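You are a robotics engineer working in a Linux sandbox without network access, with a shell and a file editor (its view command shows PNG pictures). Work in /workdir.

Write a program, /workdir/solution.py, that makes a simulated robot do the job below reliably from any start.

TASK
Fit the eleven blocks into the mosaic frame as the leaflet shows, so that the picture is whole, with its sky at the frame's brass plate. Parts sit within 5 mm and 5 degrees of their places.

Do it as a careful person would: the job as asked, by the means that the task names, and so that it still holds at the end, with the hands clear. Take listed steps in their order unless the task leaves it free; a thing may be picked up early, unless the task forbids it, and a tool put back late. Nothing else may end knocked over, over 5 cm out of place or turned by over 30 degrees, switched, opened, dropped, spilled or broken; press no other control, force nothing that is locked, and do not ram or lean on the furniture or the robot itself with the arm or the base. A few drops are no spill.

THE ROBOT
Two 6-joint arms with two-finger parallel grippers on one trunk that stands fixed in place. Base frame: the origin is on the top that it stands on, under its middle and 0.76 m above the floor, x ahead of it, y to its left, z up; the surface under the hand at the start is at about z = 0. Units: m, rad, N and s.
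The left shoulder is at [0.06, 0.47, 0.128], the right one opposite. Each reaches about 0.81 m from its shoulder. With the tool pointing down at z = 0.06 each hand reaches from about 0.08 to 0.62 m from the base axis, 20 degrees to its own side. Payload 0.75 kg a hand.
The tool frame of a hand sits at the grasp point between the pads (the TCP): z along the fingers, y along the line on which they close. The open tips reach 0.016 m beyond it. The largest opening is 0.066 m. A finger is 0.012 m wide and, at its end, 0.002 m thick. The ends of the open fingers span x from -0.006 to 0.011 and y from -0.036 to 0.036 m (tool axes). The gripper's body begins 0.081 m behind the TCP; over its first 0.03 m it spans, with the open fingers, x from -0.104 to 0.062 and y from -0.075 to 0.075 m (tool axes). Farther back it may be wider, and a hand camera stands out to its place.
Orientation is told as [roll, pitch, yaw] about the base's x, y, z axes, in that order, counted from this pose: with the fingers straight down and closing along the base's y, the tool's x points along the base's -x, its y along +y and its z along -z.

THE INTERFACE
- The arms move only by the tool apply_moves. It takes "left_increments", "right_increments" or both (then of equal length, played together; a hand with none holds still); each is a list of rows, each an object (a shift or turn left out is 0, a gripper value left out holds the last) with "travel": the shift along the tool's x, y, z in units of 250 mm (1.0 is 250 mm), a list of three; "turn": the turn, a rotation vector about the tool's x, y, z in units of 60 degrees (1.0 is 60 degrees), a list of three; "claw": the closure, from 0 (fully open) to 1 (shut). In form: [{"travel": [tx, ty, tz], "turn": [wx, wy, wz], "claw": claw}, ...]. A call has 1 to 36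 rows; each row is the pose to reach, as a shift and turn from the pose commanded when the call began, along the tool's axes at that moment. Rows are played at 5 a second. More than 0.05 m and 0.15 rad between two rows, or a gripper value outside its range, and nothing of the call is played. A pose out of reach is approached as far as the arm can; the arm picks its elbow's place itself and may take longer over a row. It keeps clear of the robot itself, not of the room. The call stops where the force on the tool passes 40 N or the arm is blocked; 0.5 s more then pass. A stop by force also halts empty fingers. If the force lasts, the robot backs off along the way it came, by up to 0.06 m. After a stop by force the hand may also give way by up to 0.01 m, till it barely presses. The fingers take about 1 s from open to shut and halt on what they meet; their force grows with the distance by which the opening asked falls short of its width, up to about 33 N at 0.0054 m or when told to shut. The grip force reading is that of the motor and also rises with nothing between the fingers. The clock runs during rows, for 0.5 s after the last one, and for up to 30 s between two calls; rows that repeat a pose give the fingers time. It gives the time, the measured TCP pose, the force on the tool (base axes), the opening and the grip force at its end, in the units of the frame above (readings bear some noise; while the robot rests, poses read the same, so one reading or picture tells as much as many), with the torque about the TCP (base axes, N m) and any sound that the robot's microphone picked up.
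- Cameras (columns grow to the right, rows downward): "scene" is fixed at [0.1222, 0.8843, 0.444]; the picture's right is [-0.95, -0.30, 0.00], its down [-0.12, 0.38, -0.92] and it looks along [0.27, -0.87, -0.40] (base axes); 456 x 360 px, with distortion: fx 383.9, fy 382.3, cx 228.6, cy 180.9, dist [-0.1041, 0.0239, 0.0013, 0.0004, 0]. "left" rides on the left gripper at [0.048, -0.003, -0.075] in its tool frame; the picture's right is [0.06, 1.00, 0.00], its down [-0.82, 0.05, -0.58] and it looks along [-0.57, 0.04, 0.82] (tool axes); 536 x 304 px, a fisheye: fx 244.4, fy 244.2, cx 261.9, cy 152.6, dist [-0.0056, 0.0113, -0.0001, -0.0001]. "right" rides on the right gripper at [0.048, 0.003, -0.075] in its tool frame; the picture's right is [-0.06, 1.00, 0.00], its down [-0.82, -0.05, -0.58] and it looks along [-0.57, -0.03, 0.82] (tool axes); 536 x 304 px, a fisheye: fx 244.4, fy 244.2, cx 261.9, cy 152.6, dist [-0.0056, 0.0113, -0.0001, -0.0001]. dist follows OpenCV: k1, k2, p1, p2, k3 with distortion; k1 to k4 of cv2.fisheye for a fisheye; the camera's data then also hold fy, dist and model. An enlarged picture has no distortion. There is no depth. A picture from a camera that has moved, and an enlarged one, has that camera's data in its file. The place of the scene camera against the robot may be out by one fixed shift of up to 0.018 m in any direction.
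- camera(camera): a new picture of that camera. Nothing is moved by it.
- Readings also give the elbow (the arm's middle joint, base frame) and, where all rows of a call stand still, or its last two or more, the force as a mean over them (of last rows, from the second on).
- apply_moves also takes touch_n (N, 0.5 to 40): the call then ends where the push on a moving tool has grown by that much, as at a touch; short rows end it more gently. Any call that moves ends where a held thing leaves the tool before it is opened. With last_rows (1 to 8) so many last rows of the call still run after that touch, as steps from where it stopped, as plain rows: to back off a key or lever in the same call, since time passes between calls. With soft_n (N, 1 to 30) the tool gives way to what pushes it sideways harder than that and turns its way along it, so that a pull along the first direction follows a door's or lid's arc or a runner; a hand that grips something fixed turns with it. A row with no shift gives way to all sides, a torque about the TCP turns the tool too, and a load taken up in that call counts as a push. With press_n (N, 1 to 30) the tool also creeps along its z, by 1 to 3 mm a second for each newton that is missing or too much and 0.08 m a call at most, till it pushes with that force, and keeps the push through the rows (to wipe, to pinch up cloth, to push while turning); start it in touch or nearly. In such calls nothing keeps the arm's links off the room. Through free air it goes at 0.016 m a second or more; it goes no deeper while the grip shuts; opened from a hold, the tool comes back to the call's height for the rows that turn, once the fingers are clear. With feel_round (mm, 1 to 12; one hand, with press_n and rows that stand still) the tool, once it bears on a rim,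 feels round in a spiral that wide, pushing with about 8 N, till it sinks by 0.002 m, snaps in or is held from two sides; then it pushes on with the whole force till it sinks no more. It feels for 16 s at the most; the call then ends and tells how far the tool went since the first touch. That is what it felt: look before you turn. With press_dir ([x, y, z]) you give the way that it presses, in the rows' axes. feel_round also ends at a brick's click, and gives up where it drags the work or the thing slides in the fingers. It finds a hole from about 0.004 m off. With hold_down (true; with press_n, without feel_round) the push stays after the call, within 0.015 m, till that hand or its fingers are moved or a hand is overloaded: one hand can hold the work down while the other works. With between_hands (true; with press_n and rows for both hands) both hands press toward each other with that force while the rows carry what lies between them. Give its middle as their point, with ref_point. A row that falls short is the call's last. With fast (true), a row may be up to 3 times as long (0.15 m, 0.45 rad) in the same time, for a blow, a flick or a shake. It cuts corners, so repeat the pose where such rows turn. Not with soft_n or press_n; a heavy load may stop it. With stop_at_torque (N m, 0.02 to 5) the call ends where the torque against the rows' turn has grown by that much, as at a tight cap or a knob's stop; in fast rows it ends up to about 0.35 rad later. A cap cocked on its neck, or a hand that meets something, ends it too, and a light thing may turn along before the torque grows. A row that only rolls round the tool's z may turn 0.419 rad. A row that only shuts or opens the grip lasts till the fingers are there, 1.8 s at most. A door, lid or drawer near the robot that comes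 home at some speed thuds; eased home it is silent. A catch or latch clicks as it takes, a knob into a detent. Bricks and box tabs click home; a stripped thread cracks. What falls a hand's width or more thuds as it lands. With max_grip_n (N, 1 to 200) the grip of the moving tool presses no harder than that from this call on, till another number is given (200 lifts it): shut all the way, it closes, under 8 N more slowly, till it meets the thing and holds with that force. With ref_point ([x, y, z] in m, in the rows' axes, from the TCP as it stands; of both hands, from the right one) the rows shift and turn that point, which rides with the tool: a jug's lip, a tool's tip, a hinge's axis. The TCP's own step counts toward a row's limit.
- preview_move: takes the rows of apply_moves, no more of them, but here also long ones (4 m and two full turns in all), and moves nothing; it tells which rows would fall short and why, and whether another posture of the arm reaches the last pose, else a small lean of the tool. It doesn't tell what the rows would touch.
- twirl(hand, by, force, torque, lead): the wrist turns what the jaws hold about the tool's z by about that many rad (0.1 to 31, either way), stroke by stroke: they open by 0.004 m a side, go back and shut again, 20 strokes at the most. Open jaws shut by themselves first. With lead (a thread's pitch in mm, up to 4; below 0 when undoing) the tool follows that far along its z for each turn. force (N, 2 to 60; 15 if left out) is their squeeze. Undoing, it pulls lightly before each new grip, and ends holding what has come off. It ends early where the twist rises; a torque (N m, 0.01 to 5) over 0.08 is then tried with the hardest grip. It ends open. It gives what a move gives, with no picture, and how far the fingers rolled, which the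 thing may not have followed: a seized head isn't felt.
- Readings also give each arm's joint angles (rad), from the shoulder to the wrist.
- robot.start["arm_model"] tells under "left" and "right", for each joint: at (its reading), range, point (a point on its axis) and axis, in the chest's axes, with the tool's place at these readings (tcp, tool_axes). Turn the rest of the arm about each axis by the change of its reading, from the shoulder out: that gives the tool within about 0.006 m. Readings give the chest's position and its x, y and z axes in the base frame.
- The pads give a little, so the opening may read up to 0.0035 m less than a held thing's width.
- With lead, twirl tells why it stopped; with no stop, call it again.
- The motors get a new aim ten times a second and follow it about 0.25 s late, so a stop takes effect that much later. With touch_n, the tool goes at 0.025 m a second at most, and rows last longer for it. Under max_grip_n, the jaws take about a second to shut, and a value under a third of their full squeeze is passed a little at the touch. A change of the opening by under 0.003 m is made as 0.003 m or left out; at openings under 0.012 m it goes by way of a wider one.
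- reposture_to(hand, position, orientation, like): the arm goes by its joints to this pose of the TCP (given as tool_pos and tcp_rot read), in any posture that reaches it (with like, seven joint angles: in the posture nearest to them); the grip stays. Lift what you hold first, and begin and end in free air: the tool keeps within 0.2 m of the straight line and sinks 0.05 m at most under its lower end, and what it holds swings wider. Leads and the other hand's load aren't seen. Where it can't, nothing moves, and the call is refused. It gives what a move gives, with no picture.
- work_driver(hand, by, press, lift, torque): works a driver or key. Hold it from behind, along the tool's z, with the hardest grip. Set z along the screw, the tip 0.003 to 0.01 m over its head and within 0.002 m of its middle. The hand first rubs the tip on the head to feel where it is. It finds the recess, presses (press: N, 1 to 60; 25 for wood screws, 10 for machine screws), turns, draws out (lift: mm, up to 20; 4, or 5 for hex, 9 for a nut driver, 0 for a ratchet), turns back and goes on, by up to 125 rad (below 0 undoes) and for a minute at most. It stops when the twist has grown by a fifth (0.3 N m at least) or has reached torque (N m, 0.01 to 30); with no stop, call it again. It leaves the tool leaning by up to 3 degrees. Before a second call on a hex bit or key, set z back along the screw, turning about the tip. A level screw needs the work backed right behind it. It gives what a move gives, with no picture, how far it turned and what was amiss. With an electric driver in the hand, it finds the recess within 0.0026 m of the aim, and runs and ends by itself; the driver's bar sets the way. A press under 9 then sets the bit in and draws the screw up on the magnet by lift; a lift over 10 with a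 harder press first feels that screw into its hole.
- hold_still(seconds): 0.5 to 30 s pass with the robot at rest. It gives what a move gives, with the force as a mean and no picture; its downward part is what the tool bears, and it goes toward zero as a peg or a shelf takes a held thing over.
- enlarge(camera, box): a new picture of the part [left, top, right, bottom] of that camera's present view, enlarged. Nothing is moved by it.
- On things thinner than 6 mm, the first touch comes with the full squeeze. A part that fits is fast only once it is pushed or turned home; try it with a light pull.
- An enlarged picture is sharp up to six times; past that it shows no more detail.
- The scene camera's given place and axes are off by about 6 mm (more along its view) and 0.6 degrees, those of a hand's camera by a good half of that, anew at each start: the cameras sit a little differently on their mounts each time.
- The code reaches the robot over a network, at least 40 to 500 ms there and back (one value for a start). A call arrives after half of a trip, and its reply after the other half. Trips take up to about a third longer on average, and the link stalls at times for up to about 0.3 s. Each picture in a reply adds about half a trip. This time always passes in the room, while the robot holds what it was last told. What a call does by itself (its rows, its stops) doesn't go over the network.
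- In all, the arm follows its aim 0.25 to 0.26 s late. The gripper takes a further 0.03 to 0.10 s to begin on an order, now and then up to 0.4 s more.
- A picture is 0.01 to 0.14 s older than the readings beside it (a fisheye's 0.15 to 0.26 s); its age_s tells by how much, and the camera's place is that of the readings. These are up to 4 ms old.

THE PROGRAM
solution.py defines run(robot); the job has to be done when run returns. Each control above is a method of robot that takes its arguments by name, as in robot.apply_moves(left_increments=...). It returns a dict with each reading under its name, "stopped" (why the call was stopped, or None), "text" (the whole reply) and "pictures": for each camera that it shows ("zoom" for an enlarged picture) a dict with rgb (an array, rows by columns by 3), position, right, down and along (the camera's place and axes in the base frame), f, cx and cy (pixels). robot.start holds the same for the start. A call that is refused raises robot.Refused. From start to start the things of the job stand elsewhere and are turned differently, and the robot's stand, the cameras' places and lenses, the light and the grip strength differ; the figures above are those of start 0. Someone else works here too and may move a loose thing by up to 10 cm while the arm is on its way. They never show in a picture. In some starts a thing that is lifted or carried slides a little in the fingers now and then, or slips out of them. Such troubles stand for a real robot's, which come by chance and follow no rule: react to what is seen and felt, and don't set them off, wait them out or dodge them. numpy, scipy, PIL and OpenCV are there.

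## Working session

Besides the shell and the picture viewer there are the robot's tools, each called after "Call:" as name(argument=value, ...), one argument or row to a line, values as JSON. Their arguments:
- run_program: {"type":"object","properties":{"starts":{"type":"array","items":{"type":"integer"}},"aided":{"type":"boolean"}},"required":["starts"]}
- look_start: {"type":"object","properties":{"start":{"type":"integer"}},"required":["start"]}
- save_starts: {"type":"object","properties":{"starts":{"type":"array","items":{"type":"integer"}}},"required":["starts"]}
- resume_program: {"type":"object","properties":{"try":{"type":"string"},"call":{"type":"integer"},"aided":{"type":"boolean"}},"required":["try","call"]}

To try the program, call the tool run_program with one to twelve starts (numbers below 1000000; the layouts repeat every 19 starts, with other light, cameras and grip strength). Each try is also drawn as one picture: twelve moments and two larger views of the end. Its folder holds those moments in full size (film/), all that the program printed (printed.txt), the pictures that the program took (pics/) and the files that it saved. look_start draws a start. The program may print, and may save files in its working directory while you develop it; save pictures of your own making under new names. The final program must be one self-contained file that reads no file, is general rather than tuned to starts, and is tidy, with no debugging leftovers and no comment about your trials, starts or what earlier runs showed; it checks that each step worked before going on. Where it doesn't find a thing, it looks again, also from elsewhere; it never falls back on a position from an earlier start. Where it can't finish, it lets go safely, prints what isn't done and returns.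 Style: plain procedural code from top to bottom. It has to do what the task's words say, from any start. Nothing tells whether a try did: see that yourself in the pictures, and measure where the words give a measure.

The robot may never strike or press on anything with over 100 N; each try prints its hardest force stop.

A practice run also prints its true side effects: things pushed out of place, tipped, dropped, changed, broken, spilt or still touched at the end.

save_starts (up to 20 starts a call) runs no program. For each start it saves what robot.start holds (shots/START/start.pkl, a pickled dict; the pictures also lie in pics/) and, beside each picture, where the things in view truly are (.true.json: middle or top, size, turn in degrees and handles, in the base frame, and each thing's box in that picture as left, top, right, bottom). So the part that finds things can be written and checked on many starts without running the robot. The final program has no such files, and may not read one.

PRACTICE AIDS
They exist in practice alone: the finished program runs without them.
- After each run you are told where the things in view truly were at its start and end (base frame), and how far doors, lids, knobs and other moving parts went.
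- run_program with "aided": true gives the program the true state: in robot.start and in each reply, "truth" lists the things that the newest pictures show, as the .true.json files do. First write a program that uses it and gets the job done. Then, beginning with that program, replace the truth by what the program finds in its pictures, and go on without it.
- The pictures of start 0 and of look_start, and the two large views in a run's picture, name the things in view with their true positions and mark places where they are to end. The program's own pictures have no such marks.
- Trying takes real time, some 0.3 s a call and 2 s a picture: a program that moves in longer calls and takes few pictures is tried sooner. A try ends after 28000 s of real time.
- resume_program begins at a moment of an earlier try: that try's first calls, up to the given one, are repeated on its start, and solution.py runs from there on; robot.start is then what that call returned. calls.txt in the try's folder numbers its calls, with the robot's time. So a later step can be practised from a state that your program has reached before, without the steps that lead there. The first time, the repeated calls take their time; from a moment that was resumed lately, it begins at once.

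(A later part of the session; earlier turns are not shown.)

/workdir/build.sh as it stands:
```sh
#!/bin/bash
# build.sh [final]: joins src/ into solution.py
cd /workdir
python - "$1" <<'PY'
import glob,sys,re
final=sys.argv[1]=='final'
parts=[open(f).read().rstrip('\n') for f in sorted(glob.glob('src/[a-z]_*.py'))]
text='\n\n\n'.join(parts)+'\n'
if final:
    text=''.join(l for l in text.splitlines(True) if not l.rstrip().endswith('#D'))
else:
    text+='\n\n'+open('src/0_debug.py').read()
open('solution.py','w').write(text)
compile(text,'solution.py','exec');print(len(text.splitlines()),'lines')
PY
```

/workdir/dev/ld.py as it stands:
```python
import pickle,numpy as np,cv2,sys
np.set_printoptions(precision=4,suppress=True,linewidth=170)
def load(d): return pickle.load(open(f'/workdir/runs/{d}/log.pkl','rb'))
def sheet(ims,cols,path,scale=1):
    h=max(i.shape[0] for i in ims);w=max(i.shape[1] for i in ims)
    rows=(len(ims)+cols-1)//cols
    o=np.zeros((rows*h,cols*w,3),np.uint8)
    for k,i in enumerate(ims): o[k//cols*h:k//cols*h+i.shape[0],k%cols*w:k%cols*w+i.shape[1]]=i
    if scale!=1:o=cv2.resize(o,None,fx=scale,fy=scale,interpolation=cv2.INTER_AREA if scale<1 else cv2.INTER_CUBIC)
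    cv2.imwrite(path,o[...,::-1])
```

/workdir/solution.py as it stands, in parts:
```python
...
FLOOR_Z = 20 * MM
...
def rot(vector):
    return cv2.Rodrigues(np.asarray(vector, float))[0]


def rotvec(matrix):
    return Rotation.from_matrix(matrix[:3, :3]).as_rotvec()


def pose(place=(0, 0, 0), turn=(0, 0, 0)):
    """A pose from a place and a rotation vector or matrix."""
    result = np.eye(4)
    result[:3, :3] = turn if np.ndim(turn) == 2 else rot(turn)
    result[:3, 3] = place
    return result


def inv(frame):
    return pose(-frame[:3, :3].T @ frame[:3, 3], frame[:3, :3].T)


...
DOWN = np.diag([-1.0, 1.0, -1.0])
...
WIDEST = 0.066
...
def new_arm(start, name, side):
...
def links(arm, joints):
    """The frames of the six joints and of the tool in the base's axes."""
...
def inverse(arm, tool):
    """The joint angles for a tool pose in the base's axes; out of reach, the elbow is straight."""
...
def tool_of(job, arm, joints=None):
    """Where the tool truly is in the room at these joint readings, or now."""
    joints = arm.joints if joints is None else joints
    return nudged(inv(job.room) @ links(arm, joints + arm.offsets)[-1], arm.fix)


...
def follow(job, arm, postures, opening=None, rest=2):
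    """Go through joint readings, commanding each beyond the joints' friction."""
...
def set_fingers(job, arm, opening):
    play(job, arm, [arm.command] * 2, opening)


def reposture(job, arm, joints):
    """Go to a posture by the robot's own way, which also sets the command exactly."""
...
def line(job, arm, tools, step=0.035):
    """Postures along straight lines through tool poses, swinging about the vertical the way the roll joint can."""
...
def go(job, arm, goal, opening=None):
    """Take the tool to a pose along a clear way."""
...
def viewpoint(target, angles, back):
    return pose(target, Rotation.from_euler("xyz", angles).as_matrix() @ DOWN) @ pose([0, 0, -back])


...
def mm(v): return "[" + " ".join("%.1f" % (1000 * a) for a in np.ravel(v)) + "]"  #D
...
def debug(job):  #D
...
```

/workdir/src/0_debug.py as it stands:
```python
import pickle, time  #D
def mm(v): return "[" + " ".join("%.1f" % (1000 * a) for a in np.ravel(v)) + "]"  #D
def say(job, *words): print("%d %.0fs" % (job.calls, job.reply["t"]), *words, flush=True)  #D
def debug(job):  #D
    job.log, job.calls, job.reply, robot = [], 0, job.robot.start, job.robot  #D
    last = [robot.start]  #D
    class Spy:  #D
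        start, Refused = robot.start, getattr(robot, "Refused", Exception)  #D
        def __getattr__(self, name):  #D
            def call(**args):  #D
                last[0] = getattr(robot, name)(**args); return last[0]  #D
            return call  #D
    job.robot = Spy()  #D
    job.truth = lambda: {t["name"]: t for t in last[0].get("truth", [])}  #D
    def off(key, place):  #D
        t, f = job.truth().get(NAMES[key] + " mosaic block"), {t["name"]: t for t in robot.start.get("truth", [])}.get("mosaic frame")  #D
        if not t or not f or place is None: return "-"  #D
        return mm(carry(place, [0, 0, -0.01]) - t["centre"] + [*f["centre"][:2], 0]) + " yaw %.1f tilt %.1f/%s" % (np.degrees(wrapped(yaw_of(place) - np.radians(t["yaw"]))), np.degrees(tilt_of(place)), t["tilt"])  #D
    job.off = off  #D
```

View /workdir/v/a.png

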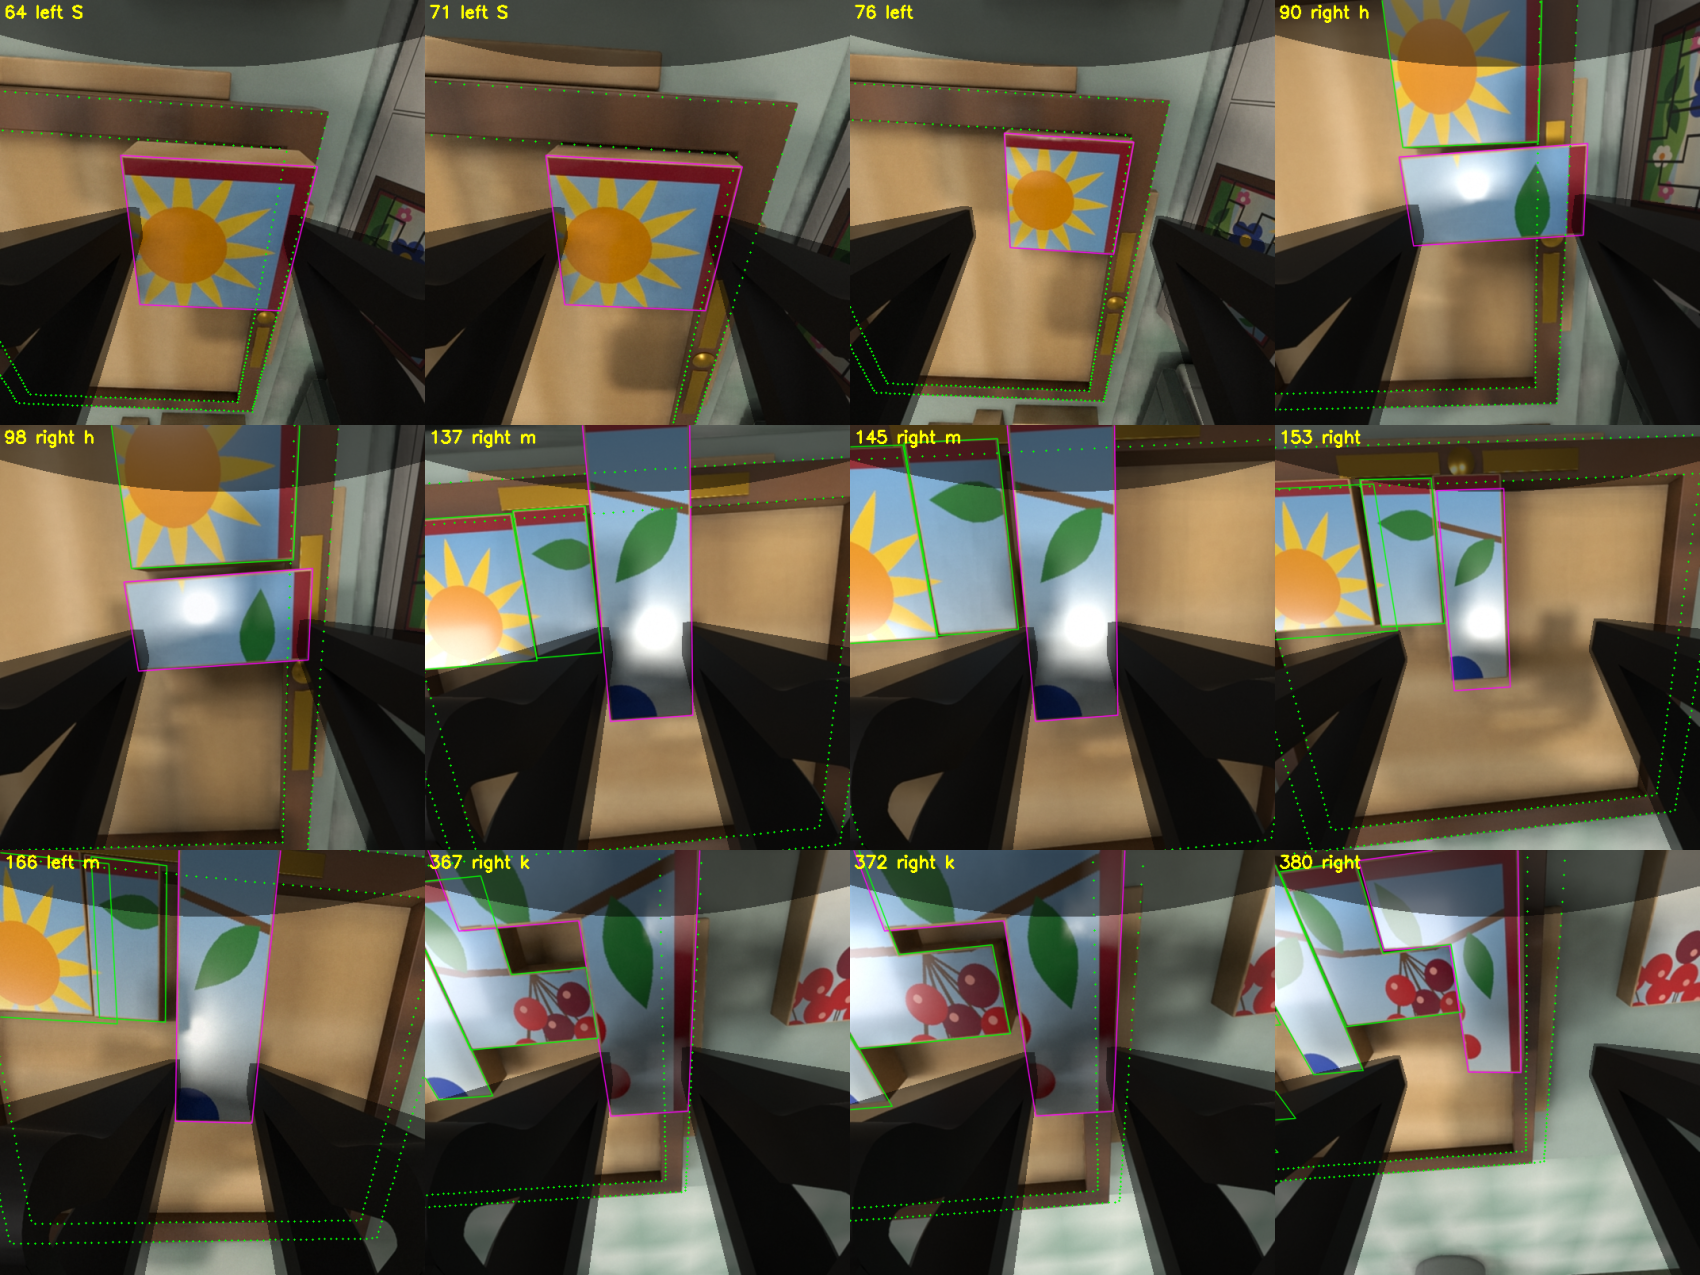

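```bash
cd /workdir; cat > dev/x1.py <<'EOF'
def run(robot):
    job = SimpleNamespace(robot=robot, arms=[new_arm(robot.start, "left", 1), new_arm(robot.start, "right", -1)],
                          room=pose([0.30, -0.05, 0]), mosaic=pose(turn=[0,0,-np.pi/2]), blocks={}, seated=[], lost={}, shun={})
    debug(job)
    for arm in job.arms:
        reposture(job, arm, inverse(arm, pose([0.29, 0.39 * arm.side, 0.22], DOWN)))
    arm=job.arms[0]
    def preview(T):
        row=inv(links(arm,arm.command)[-1])@T
        r=robot.preview_move(left_increments=[dict(travel=(row[:3,3]/.25).tolist(),turn=(rotvec(row)*3/np.pi).tolist())])
        return r
    go(job,arm,pose([-0.02,0.05,0.12],rot([0,0,-.8])@DOWN))
    r=preview(pose([0.27,0,0.12],rot([0,0,-.8])@DOWN));print(r.keys());print(r['text'])
    for z in (0.04,0.12,0.22):
      for yaw in (0,-1.57,-2.4,-3.1):
        out=[]
        for x in np.arange(0.26,0.07,-0.01):
            r=preview(pose([x,0,z],rot([0,0,yaw])@DOWN))
            if 'short' in r['text'] and 'no row' not in r['text'].lower() and 'none' not in r['text'].lower():break
        print(z,yaw,round(x,2),r['text'][:300].replace('\n',' | '))
    goal=viewpoint([-0.07, 0.02 * -1, FLOOR_Z], [-0.45 , 0, 0.9 ],0.12)
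    go(job,arm,viewpoint([-0.07, 0.05, FLOOR_Z], [0, 0, -1.5],0.12))
    P=line(job,arm,[tool_of(job,arm),goal])
    for i in range(0,len(P),5):
        follow(job,arm,P[i:i+5]);print(i,mm(arm.joints-arm.command),[l for l in job.reply['text'].split('\n') if not l.startswith(('left_','right_','chest'))],job.reply['stopped'])
        if np.abs(arm.joints-arm.command).max()>.08:break
    set_fingers(job,arm,WIDEST);print(mm(arm.joints-arm.command),job.reply['text'])
EOF
./build.sh; cat dev/x1.py >> solution.py
cd dev; python - <<'EOF'
from lib import *
last={}
for e in load('010_start0'):
    if e['tag']!='move':continue
    h=e['hand']
    if h in last and 186<e['t']<285: print('%.0f'%e['t'],h,e['joints'].round(2),'dcmd',mm(e['command']-last[h]['command']),'dq',mm(e['joints']-last[h]['joints']),'lag',mm(e['joints']-e['command']))
    last[h]=e
EOF
```

```text
1361 lines
186 right [1.06 0.73 1.06 0.14 1.16 2.64] dcmd [285.5 138.7 -234.4 136.4 -368.5 2705.9] dq [277.1 132.3 -224.9 155.5 -358.2 2698.1] lag [-23.3 19.9 -10.0 10.5 19.1 -28.3]
188 right [0.88 1.05 0.53 0.16 1.4  2.49] dcmd [-182.8 285.3 -482.4 32.1 229.8 -165.3] dq [-178.2 314.3 -533.1 18.7 249.2 -147.6] lag [-18.6 48.9 -60.7 -3.0 38.4 -10.6]
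191 right [0.87 1.   0.68 0.19 1.27 2.47] dcmd [-14.2 -74.8 148.4 22.4 -133.4 -26.5] dq [-13.2 -50.9 151.1 22.6 -137.9 -23.5] lag [-17.6 72.8 -58.0 -2.8 33.8 -7.7]
192 right [0.86 0.99 0.69 0.25 1.29 2.46] dcmd [-12.8 0.0 0.0 68.2 33.6 -13.3] dq [-5.7 -5.8 12.4 66.7 19.4 -10.0] lag [-10.5 67.1 -45.6 -4.2 19.6 -4.4]
193 right [0.86 0.99 0.68 0.26 1.3  2.45] dcmd [-6.5 0.0 0.0 8.3 0.9 -9.4] dq [-6.4 -1.8 -7.1 4.6 15.9 -4.1] lag [-10.4 65.3 -52.7 -7.9 34.6 0.9]
194 right [0.87 0.99 0.68 0.22 1.29 2.47] dcmd [20.4 0.0 0.0 -45.2 -16.0 22.6] dq [13.5 0.3 -1.9 -35.5 -13.6 14.2] lag [-17.3 65.6 -54.6 1.8 37.1 -7.4]
195 right [0.87 0.99 0.68 0.21 1.29 2.47] dcmd [5.4 0.0 0.0 -14.7 9.0 8.5] dq [3.5 0.3 -1.0 -11.0 3.7 5.2] lag [-19.1 65.9 -55.6 5.5 31.8 -10.7]
197 right [0.89 1.   0.68 0.18 1.28 2.49] dcmd [10.0 41.8 0.0 -25.9 -11.1 12.9] dq [12.7 11.2 3.9 -30.2 -15.6 14.0] lag [-16.4 35.3 -51.7 1.3 27.3 -9.6]
198 right [0.89 1.01 0.68 0.17 1.29 2.49] dcmd [7.3 0.0 0.0 -12.5 14.1 9.5] dq [6.0 8.2 -1.8 -6.3 16.5 2.5] lag [-17.7 43.5 -53.6 7.5 29.7 -16.5]
200 right [0.89 1.03 0.68 0.17 1.27 2.5 ] dcmd [-8.0 18.4 0.0 6.9 -21.3 0.1] dq [-1.5 16.4 0.9 -3.1 -20.4 7.3] lag [-11.3 41.4 -52.7 -2.6 30.6 -9.4]
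202 right [0.89 1.03 0.67 0.18 1.25 2.49] dcmd [8.5 4.3 0.0 3.6 -32.8 -13.0] dq [3.9 6.9 -8.9 4.9 -18.1 -4.9] lag [-15.9 44.0 -61.7 -1.3 45.3 -1.3]
203 right [0.89 1.03 0.68 0.18 1.25 2.48] dcmd [0.0 0.0 0.0 0.0 0.0 0.0] dq [0.1 -0.3 1.3 2.0 -3.0 -9.5] lag [-15.8 43.8 -60.4 0.7 42.2 -10.8]
204 right [0.89 1.03 0.57 0.17 1.35 2.5 ] dcmd [-13.4 -6.6 -121.8 -6.9 108.4 11.5] dq [-6.8 1.9 -108.8 -7.1 99.0 13.0] lag [-9.2 52.3 -47.4 0.5 32.9 -9.3]
205 right [0.88 1.02 0.55 0.17 1.4  2.49] dcmd [-6.8 -33.7 -6.8 4.2 52.3 1.6] dq [-11.1 -13.5 -16.3 4.5 51.2 -1.3] lag [-13.5 72.5 -56.8 0.8 31.8 -12.2]
212 right [0.85 0.77 1.   0.13 1.6  0.53] dcmd [-22.9 -236.6 441.5 -46.3 209.8 -1968.6] dq [-22.5 -248.6 454.1 -47.2 196.4 -1963.6] lag [-13.1 60.4 -44.2 0.0 18.4 -7.2]
217 right [ 0.69  0.35  1.67 -0.27  1.   -1.92] dcmd [-162.3 -412.8 658.1 -398.8 -585.8 -2435.8] dq [-166.7 -421.8 667.4 -395.8 -598.4 -2446.7] lag [-17.5 51.5 -35.0 3.0 5.7 -18.1]
219 right [ 0.59  0.3   1.77 -0.19  0.86 -2.41] dcmd [-101.3 -31.5 90.7 74.8 -143.3 -486.6] dq [-100.0 -53.4 94.1 77.8 -140.5 -490.5] lag [-16.2 29.5 -31.6 6.0 8.5 -22.0]
221 right [ 0.58  0.35  1.82 -0.2   0.74 -2.39] dcmd [0.0 59.4 56.7 -10.2 -117.5 11.7] dq [-4.7 54.6 56.4 -8.0 -117.1 12.6] lag [-20.9 24.7 -31.8 8.1 8.9 -21.1]
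223 right [ 0.6   0.4   1.82 -0.19  0.75 -2.39] dcmd [13.4 40.1 0.0 12.9 13.3 2.8] dq [14.4 43.1 0.8 13.3 12.4 -1.0] lag [-19.8 27.7 -30.9 8.5 8.0 -24.9]
224 right [ 0.6   0.4   1.82 -0.19  0.75 -2.39] dcmd [0.0 0.0 0.0 0.0 0.0 0.0] dq [1.5 1.4 0.8 -1.5 -1.5 5.7] lag [-18.3 29.1 -30.1 7.1 6.5 -19.2]
226 right [ 0.58  0.36  1.79 -0.17  0.79 -2.43] dcmd [-28.8 -66.0 -42.9 14.8 36.8 -40.0] dq [-20.6 -39.6 -37.4 16.7 39.4 -41.9] lag [-10.2 55.5 -24.6 9.0 9.0 -21.1]
231 right [ 0.77  0.29  1.74 -0.12  1.32 -0.48] dcmd [197.4 -33.6 -53.7 66.8 535.7 1963.6] dq [188.7 -65.2 -42.4 51.5 528.1 1955.5] lag [-18.9 23.9 -13.3 -6.3 1.4 -29.2]
236 right [0.54 0.15 1.92 0.28 1.06 1.57] dcmd [-224.9 -169.3 198.4 397.1 -271.5 2041.5] dq [-227.2 -145.5 180.9 397.5 -261.8 2048.0] lag [-21.2 47.6 -30.8 -5.9 11.2 -22.8]
239 right [0.42 0.15 1.98 0.18 0.82 2.47] dcmd [-119.7 34.6 53.4 -106.1 -241.1 890.8] dq [-116.7 5.9 55.0 -100.2 -235.5 900.3] lag [-18.2 19.0 -29.2 0.1 16.8 -13.3]
242 right [0.42 0.24 2.03 0.21 0.69 2.43] dcmd [-2.3 85.3 51.8 33.4 -132.6 -41.2] dq [-2.4 90.7 47.1 28.7 -134.8 -41.3] lag [-18.3 24.3 -33.9 -4.6 14.5 -13.4]
243 right [0.42 0.24 2.03 0.21 0.69 2.43] dcmd [0.0 0.0 0.0 0.0 0.0 0.0] dq [-0.9 0.5 0.6 2.4 0.0 -0.9] lag [-19.2 24.9 -33.3 -2.2 14.5 -14.3]
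244 right [0.41 0.22 1.97 0.19 0.78 2.45] dcmd [-15.8 -45.6 -76.7 -24.4 95.7 11.9] dq [-6.9 -20.9 -62.4 -22.1 88.8 15.9] lag [-10.3 49.6 -19.0 0.1 7.6 -10.3]
246 right [0.39 0.16 1.95 0.18 0.86 2.45] dcmd [-15.1 -63.3 -11.0 -11.9 85.8 9.0] dq [-17.5 -59.0 -16.0 -11.0 84.1 6.4] lag [-12.7 53.9 -24.0 1.0 5.9 -12.9]
252 right [0.59 0.28 1.76 0.19 1.29 0.73] dcmd [198.7 137.5 -189.2 16.4 420.0 -1726.0] dq [191.2 113.0 -190.3 11.9 427.9 -1726.9] lag [-20.2 29.4 -25.1 -3.5 13.8 -13.7]
256 right [ 0.59  0.55  1.39 -0.09  1.44 -0.38] dcmd [-2.3 276.0 -354.7 -285.0 142.1 -1106.2] dq [9.1 278.5 -364.5 -279.5 148.6 -1105.2] lag [-8.9 32.0 -34.9 2.0 20.2 -12.7]
258 right [ 0.56  0.56  1.48 -0.06  1.31 -0.42] dcmd [-31.4 -5.3 91.0 41.9 -120.4 -47.1] dq [-31.1 1.3 80.9 34.5 -122.5 -42.0] lag [-8.5 38.5 -45.0 -5.4 18.1 -7.6]
260 right [ 0.58  0.63  1.48 -0.08  1.36 -0.4 ] dcmd [26.0 87.0 0.0 -23.9 52.6 32.5] dq [17.7 75.9 2.7 -21.0 45.7 22.9] lag [-16.8 27.4 -42.3 -2.6 11.1 -17.1]
261 right [ 0.58  0.63  1.48 -0.08  1.36 -0.39] dcmd [0.0 0.0 0.0 0.0 0.0 0.0] dq [2.7 -1.0 2.5 -2.3 2.7 5.4] lag [-14.1 26.4 -39.9 -4.9 13.8 -11.8]
263 right [ 0.58  0.56  1.48 -0.08  1.35 -0.4 ] dcmd [-9.8 -99.9 -9.4 -0.1 -10.4 -7.6] dq [-6.6 -68.2 -3.7 0.4 -12.1 -10.1] lag [-11.0 58.0 -34.1 -4.4 12.1 -14.2]
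268 right [ 1.09  0.94  0.76 -0.32  1.36 -1.94] dcmd [512.0 405.9 -712.7 -254.0 -1.7 -1524.7] dq [508.2 380.6 -717.2 -240.4 7.6 -1535.7] lag [-14.8 32.7 -38.6 9.3 21.5 -25.3]
269 right [ 1.08  0.94  0.76 -0.32  1.36 -1.94] dcmd [0.0 0.0 0.0 0.0 0.0 0.0] dq [-0.7 0.9 -0.7 -0.0 -0.1 0.4] lag [-15.5 33.7 -39.4 9.2 21.4 -24.9]
271 right [ 1.08  0.94  0.81 -0.33  1.3  -1.93] dcmd [5.8 -35.3 56.8 -8.9 -50.2 10.4] dq [-2.8 -6.4 55.7 -5.8 -54.3 6.6] lag [-24.0 62.6 -40.5 12.4 17.2 -28.7]
272 right [ 1.12  0.93  0.83 -0.37  1.32 -1.9 ] dcmd [34.8 0.0 0.0 -39.8 31.5 33.5] dq [41.5 -5.7 12.1 -44.3 18.4 35.6] lag [-17.3 56.9 -28.4 7.8 4.1 -26.6]
274 right [ 1.11  0.93  0.83 -0.37  1.33 -1.89] dcmd [-11.3 0.0 0.0 5.7 2.8 0.3] dq [-9.5 -1.3 1.8 0.0 6.8 5.1] lag [-15.6 55.6 -26.6 2.2 8.1 -21.9]
274 right [ 1.12  0.93  0.83 -0.37  1.33 -1.9 ] dcmd [7.6 0.0 0.0 2.3 -11.1 -10.0] dq [5.2 -0.7 -1.9 4.1 -3.8 -7.5] lag [-18.0 54.9 -28.5 3.9 15.4 -19.3]
276 right [ 1.11  0.93  0.82 -0.36  1.33 -1.91] dcmd [-10.9 0.0 0.0 7.4 -1.6 -3.3] dq [-6.3 0.6 -3.2 5.3 2.3 -7.5] lag [-13.4 55.5 -31.7 1.9 19.4 -23.5]
277 right [ 1.1   0.94  0.83 -0.33  1.31 -1.91] dcmd [-9.7 40.3 0.0 29.0 -10.7 -9.5] dq [-9.7 11.3 7.7 30.2 -22.1 -6.8] lag [-13.4 26.5 -24.0 3.0 7.9 -20.7]
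279 right [ 1.11  0.95  0.83 -0.34  1.32 -1.91] dcmd [13.6 0.0 0.0 -16.7 9.2 14.2] dq [5.2 2.9 -0.5 -8.7 9.7 6.3] lag [-21.8 29.4 -24.5 11.0 8.4 -28.6]
280 right [ 1.11  0.96  0.83 -0.33  1.3  -1.91] dcmd [-8.1 20.9 0.0 14.1 -17.3 -8.4] dq [-1.1 17.4 -3.3 6.1 -16.4 -1.5] lag [-14.9 25.9 -27.7 3.0 9.2 -21.7]
282 right [ 1.1   0.97  0.82 -0.33  1.29 -1.91] dcmd [-6.5 6.3 0.0 3.8 -14.7 -1.5] dq [-4.8 6.9 -2.7 3.7 -7.0 -3.5] lag [-13.2 26.5 -30.4 2.9 16.9 -23.7]
283 right [ 1.1   0.97  0.82 -0.33  1.3  -1.91] dcmd [0.0 0.0 0.0 0.0 0.0 0.0] dq [-2.4 1.4 -0.9 4.0 6.7 0.1] lag [-15.6 27.9 -31.3 6.9 23.7 -23.6]
284 right [ 1.09  0.97  0.75 -0.32  1.37 -1.96] dcmd [-10.7 -29.2 -80.9 10.7 73.8 -46.2] dq [-5.0 -1.3 -73.2 9.7 72.5 -46.4] lag [-9.9 55.8 -23.6 5.9 22.4 -23.8]
```

Call:
run_program(
  starts=[8],
  aided=true,
)

```text
start 8: the program ran to its end; ended at 44 s after 142 calls; force stops 0; side effects: none; picture: runs/011_start8/film.png
truly, at the start (base frame, m): square mosaic block middle [0.239, -0.463, 0.017], turned 147.0 degrees; short mosaic block middle [0.387, -0.437, 0.019], turned 156.0 degrees; middling mosaic block middle [0.358, -0.32, 0.019], turned 92.0 degrees; corner mosaic block middle [0.197, -0.318, 0.019], turned 139.0 degrees; hook mosaic block middle [0.242, -0.235, 0.019], turned -89.0 degrees; tee mosaic block middle [0.358, 0.135, 0.019], turned 89.0 degrees; notched mosaic block middle [0.223, 0.234, 0.019], turned 16.0 degrees; thick mosaic block middle [0.358, -0.235, 0.019], turned 91.0 degrees; long mosaic block middle [0.269, 0.375, 0.016], turned 84.0 degrees; zigzag mosaic block middle [0.242, 0.135, 0.019], turned -92.0 degrees; boot mosaic block middle [0.363, 0.271, 0.019], turned 124.0 degrees; drying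 box door middle [0.451, -0.276, 0.127], turned to 0.0 degrees (shut 0.0, open 110.0); mosaic leaflet middle [0.505, 0.13, 0.143], turned -90.0 degrees; mosaic frame middle [0.3, -0.05, 0.021], turned -90.0 degrees; mosaic work board middle [0.3, -0.05, 0.008], turned -90.0 degrees; press screw middle [0.67, 0.119, 0.203], turned to 0.0 degrees (shut 0.0, open 1620.0)
truly, at the end (base frame, m): square mosaic block middle [0.239, -0.463, 0.017], turned 147.0 degrees; short mosaic block middle [0.387, -0.437, 0.019], turned 156.0 degrees; middling mosaic block middle [0.358, -0.32, 0.019], turned 92.0 degrees; corner mosaic block middle [0.197, -0.318, 0.019], turned 139.0 degrees; hook mosaic block middle [0.242, -0.235, 0.019], turned -89.0 degrees; tee mosaic block middle [0.358, 0.135, 0.019], turned 89.0 degrees; notched mosaic block middle [0.223, 0.234, 0.019], turned 16.0 degrees; thick mosaic block middle [0.358, -0.235, 0.019], turned 91.0 degrees; long mosaic block middle [0.269, 0.375, 0.016], turned 84.0 degrees; zigzag mosaic block middle [0.242, 0.135, 0.019], turned -92.0 degrees; boot mosaic block middle [0.363, 0.271, 0.019], turned 124.0 degrees; mosaic frame middle [0.3, -0.05, 0.021], turned -90.0 degrees; mosaic work board middle [0.3, -0.05, 0.008], turned -90.0 degrees; drying box knob middle [0.444, -0.454, 0.08], turned to -35.0 degrees (shut -35.0, open 35.0); drying box door middle [0.451, -0.276, 0.127], turned to 0.0 degrees (shut 0.0, open 110.0); drying box plug middle [0.37, -0.648, 0.16], turned 180.0 degrees
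truly, parts that move: drying box door turns from 0 (shut) to 110 (open) degrees: 0 at the start, 0 to 0 on the way, 0 at the end; press screw turns from 0 (shut) to 1620 (open) degrees: 0 at the start, 0 to 0 on the way, 0 at the end; drying box knob turns from -35 (shut) to 35 (open) degrees: -35 at the start, -35 to -35 on the way, -35 at the end
he base axes)
0.22 0 0.16 left hand would fall short: row 1 (row 1: the arm would meet the robot's body; short by 0.014 m and 0.07 rad; no clear posture reaches the last pose from here; it does with the tool turned by [-0.262, 0.0, 0.0] rad about the base axes)
0.22 -1.57 0.16 left hand would fall short: row 1 (row 1: the arm would meet the robot's body; short by 0.013 m and 0.07 rad; no clear posture reaches the last pose from here; it does with the tool turned by [-0.262, 0.0, 0.0] rad about the base axes)
0.22 -2.4 0.16 left hand would fall short: row 1 (row 1: the arm would meet the robot's body; short by 0.013 m and 0.14 rad; no clear posture reaches the last pose from here; it does with the tool turned by [-0.262, 0.017, 0.0] rad about the base axes)
0.22 -3.1 0.16 left hand would fall short: row 1 (row 1: the arm would meet the robot's body; short by 0.013 m and 0.192 rad; no clear posture reaches the last pose from here; it does with the tool turned by [-0.192, 0.175, 0.0] rad about the base axes)
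0 [-1.6 34.4 1.2 1.6 2.9 1.8] ['t: 36.9', "left joints allow a turn about the tool's z of: [3.142, -2.793]"] None
5 [4.7 33.7 1.0 0.6 3.1 2.7] ['t: 39.0', "left joints allow a turn about the tool's z of: [3.665, -2.269]"] None
10 [3.0 33.1 -3.8 -2.5 9.7 4.9] ['t: 41.1', "left joints allow a turn about the tool's z of: [4.363, -1.745]"] None
15 [30.3 7.0 -3.5 -74.4 15.0 171.7] ['t: 42.8', "left hand out of reach, approached as far as the arm can: row 5 (row 5: the arm would meet the robot's body; short by 0.013 m and 0.105 rad)", "left joints allow a turn about the tool's z of: [4.887, -1.047]"] None
[30.3 6.6 -3.2 -74.4 15.1 171.8] t: 43.9
left_tool_pos: [0.1968, -0.0299, 0.129]
left_tcp_rot: [-0.363, 0.002, 0.477]
left_wrist_force: [3.3, -11.8, -0.4]
left_mean force: [3.13, -11.97, 0.11]
left_torque: [0.08, 0.11, 0.05]
left_width: 0.066
left_grip_force: 0.0
left_joint angles: [1.335, 0.347, 0.0, 1.473, -0.101, 0.969, 1.854]
left_elbow: [0.097, 0.316, 0.3902]
right_tool_pos: [0.2892, -0.3903, 0.2156]
right_tcp_rot: [-0.009, 0.015, -0.004]
right_wrist_force: [0.6, 0.1, 0.6]
right_mean force: [1.11, 0.57, -0.06]
right_torque: [-0.02, 0.01, -0.02]
right_width: 0.066
right_grip_force: 0.0
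right_joint angles: [0.337, -0.372, 0.0, 1.99, -0.002, 1.543, 0.339]
right_elbow: [0.0089, -0.4881, 0.4288]
left joints allow a turn about the tool's z of: [4.887, -1.047]
chest position: [0.0, -0.0001, 0.1281]
chest axes: [[1.0, 0.0, 0.0], [0.0, 1.0, 0.0], [0.0, 0.0, 1.0]]
```

```bash
cd /workdir; cat runs/011_start8/printed.txt
```

```text
dict_keys(['stopped', 'text', 'every row is in reach', 'truth', 'pictures'])
every row is in reach
0.04 0 0.16 left hand would fall short: row 1 (row 1: the arm would meet the robot's body; short by 0.014 m and 0.07 rad; no clear posture reaches the last pose from here; it does with the tool turned by [-0.262, 0.0, 0.0] rad about the base axes)
0.04 -1.57 0.16 left hand would fall short: row 1 (row 1: the arm would meet the robot's body; short by 0.013 m and 0.07 rad; no clear posture reaches the last pose from here; it does with the tool turned by [0.0, 0.262, 0.0] rad about the base axes)
0.04 -2.4 0.16 left hand would fall short: row 1 (row 1: the arm would meet the robot's body; short by 0.013 m and 0.14 rad; no clear posture reaches the last pose from here; it does with the tool turned by [0.192, 0.175, 0.0] rad about the base axes)
0.04 -3.1 0.16 left hand would fall short: row 1 (row 1: the arm would meet the robot's body; short by 0.013 m and 0.192 rad; no clear posture reaches the last pose from here; it does with the tool turned by [-0.262, -0.017, 0.0] rad about the base axes)
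0.12 0 0.16 left hand would fall short: row 1 (row 1: the arm would meet the robot's body; short by 0.011 m and 0.07 rad; no clear posture reaches the last pose from here; it does with the tool turned by [-0.262, 0.0, 0.0] rad about the base axes)
0.12 -1.57 0.16 left hand would fall short: row 1 (row 1: the arm would meet the robot's body; short by 0.01 m and 0.07 rad; no clear posture reaches the last pose from here; it does with the tool turned by [0.0, 0.262, 0.0] rad about the base axes)
0.12 -2.4 0.16 left hand would fall short: row 1 (row 1: the arm would meet the robot's body; short by 0.011 m and 0.14 rad; no clear posture reaches the last pose from here; it does with the tool turned by [0.192, 0.175, 0.0] rad about the base axes)
0.12 -3.1 0.16 left hand would fall short: row 1 (row 1: the arm would meet the robot's body; short by 0.01 m and 0.192 rad; no clear posture reaches the last pose from here; it does with the tool turned by [-0.192, 0.175, 0.0] rad about the base axes)
0.22 0 0.16 left hand would fall short: row 1 (row 1: the arm would meet the robot's body; short by 0.014 m and 0.07 rad; no clear posture reaches the last pose from here; it does with the tool turned by [-0.262, 0.0, 0.0] rad about the base axes)
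0.22 -1.57 0.16 left hand would fall short: row 1 (row 1: the arm would meet the robot's body; short by 0.013 m and 0.07 rad; no clear posture reaches the last pose from here; it does with the tool turned by [-0.262, 0.0, 0.0] rad about the base axes)
0.22 -2.4 0.16 left hand would fall short: row 1 (row 1: the arm would meet the robot's body; short by 0.013 m and 0.14 rad; no clear posture reaches the last pose from here; it does with the tool turned by [-0.262, 0.017, 0.0] rad about the base axes)
0.22 -3.1 0.16 left hand would fall short: row 1 (row 1: the arm would meet the robot's body; short by 0.013 m and 0.192 rad; no clear posture reaches the last pose from here; it does with the tool turned by [-0.192, 0.175, 0.0] rad about the base axes)
0 [-1.6 34.4 1.2 1.6 2.9 1.8] ['t: 36.9', "left joints allow a turn about the tool's z of: [3.142, -2.793]"] None
5 [4.7 33.7 1.0 0.6 3.1 2.7] ['t: 39.0', "left joints allow a turn about the tool's z of: [3.665, -2.269]"] None
10 [3.0 33.1 -3.8 -2.5 9.7 4.9] ['t: 41.1', "left joints allow a turn about the tool's z of: [4.363, -1.745]"] None
15 [30.3 7.0 -3.5 -74.4 15.0 171.7] ['t: 42.8', "left hand out of reach, approached as far as the arm can: row 5 (row 5: the arm would meet the robot's body; short by 0.013 m and 0.105 rad)", "left joints allow a turn about the tool's z of: [4.887, -1.047]"] None
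[30.3 6.6 -3.2 -74.4 15.1 171.8] t: 43.9
left_tool_pos: [0.1968, -0.0299, 0.129]
left_tcp_rot: [-0.363, 0.002, 0.477]
left_wrist_force: [3.3, -11.8, -0.4]
left_mean force: [3.13, -11.97, 0.11]
left_torque: [0.08, 0.11, 0.05]
left_width: 0.066
left_grip_force: 0.0
left_joint angles: [1.335, 0.347, 0.0, 1.473, -0.101, 0.969, 1.854]
left_elbow: [0.097, 0.316, 0.3902]
right_tool_pos: [0.2892, -0.3903, 0.2156]
right_tcp_rot: [-0.009, 0.015, -0.004]
right_wrist_force: [0.6, 0.1, 0.6]
right_mean force: [1.11, 0.57, -0.06]
right_torque: [-0.02, 0.01, -0.02]
right_width: 0.066
right_grip_force: 0.0
right_joint angles: [0.337, -0.372, 0.0, 1.99, -0.002, 1.543, 0.339]
right_elbow: [0.0089, -0.4881, 0.4288]
left joints allow a turn about the tool's z of: [4.887, -1.047]
chest position: [0.0, -0.0001, 0.1281]
chest axes: [[1.0, 0.0, 0.0], [0.0, 1.0, 0.0], [0.0, 0.0, 1.0]]
```

```bash
cd /workdir; cat build.sh; wc -l src/*; ls dev runs
```

```text
#!/bin/bash
# build.sh [final]: joins src/ into solution.py
cd /workdir
python - "$1" <<'PY'
import glob,sys,re
final=sys.argv[1]=='final'
parts=[open(f).read().rstrip('\n') for f in sorted(glob.glob('src/[a-z]_*.py'))]
text='\n\n\n'.join(parts)+'\n'
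if final:
    text=''.join(l for l in text.splitlines(True) if not l.rstrip().endswith('#D'))
else:
    text+='\n\n'+open('src/0_debug.py').read()
open('solution.py','w').write(text)
compile(text,'solution.py','exec');print(len(text.splitlines()),'lines')
PY
   19 src/0_debug.py
  131 src/a_geometry.py
  163 src/b_models.py
  270 src/c_vision.py
  326 src/d_arm.py
  157 src/e_look.py
  112 src/f_plan.py
  173 src/g_task.py
 1351 total
dev:
an2.pkl
an2.py
an3.py
an4.py
ba.pkl
ba.py
base0.py
boot1.pkl
boot1.py
boot2.py
collect1.py
collect2.py
collect3.py
collect4.py
collect5.py
fing.pkl
fing.py
fing2.py
fr.py
kin1.pkl
kin1.py
lay.py
ld.py
lib.py
q1.py
q2.py
sv.py
t1.py
t2.py
t2_1.pkl
t2_8.pkl
t3.py
t4.py
t5.py
t6.py
t7.py
x1.py

runs:
002_start8
003_start0
004_start7
005_start0
005_start10
005_start11
005_start4
006_start0
006_start11
006_start4
007_start14
007_start2
008_start1
008_start12
008_start14
008_start3
008_start6
008_start8
009_start0
010_start0
010_start8
011_start8
```

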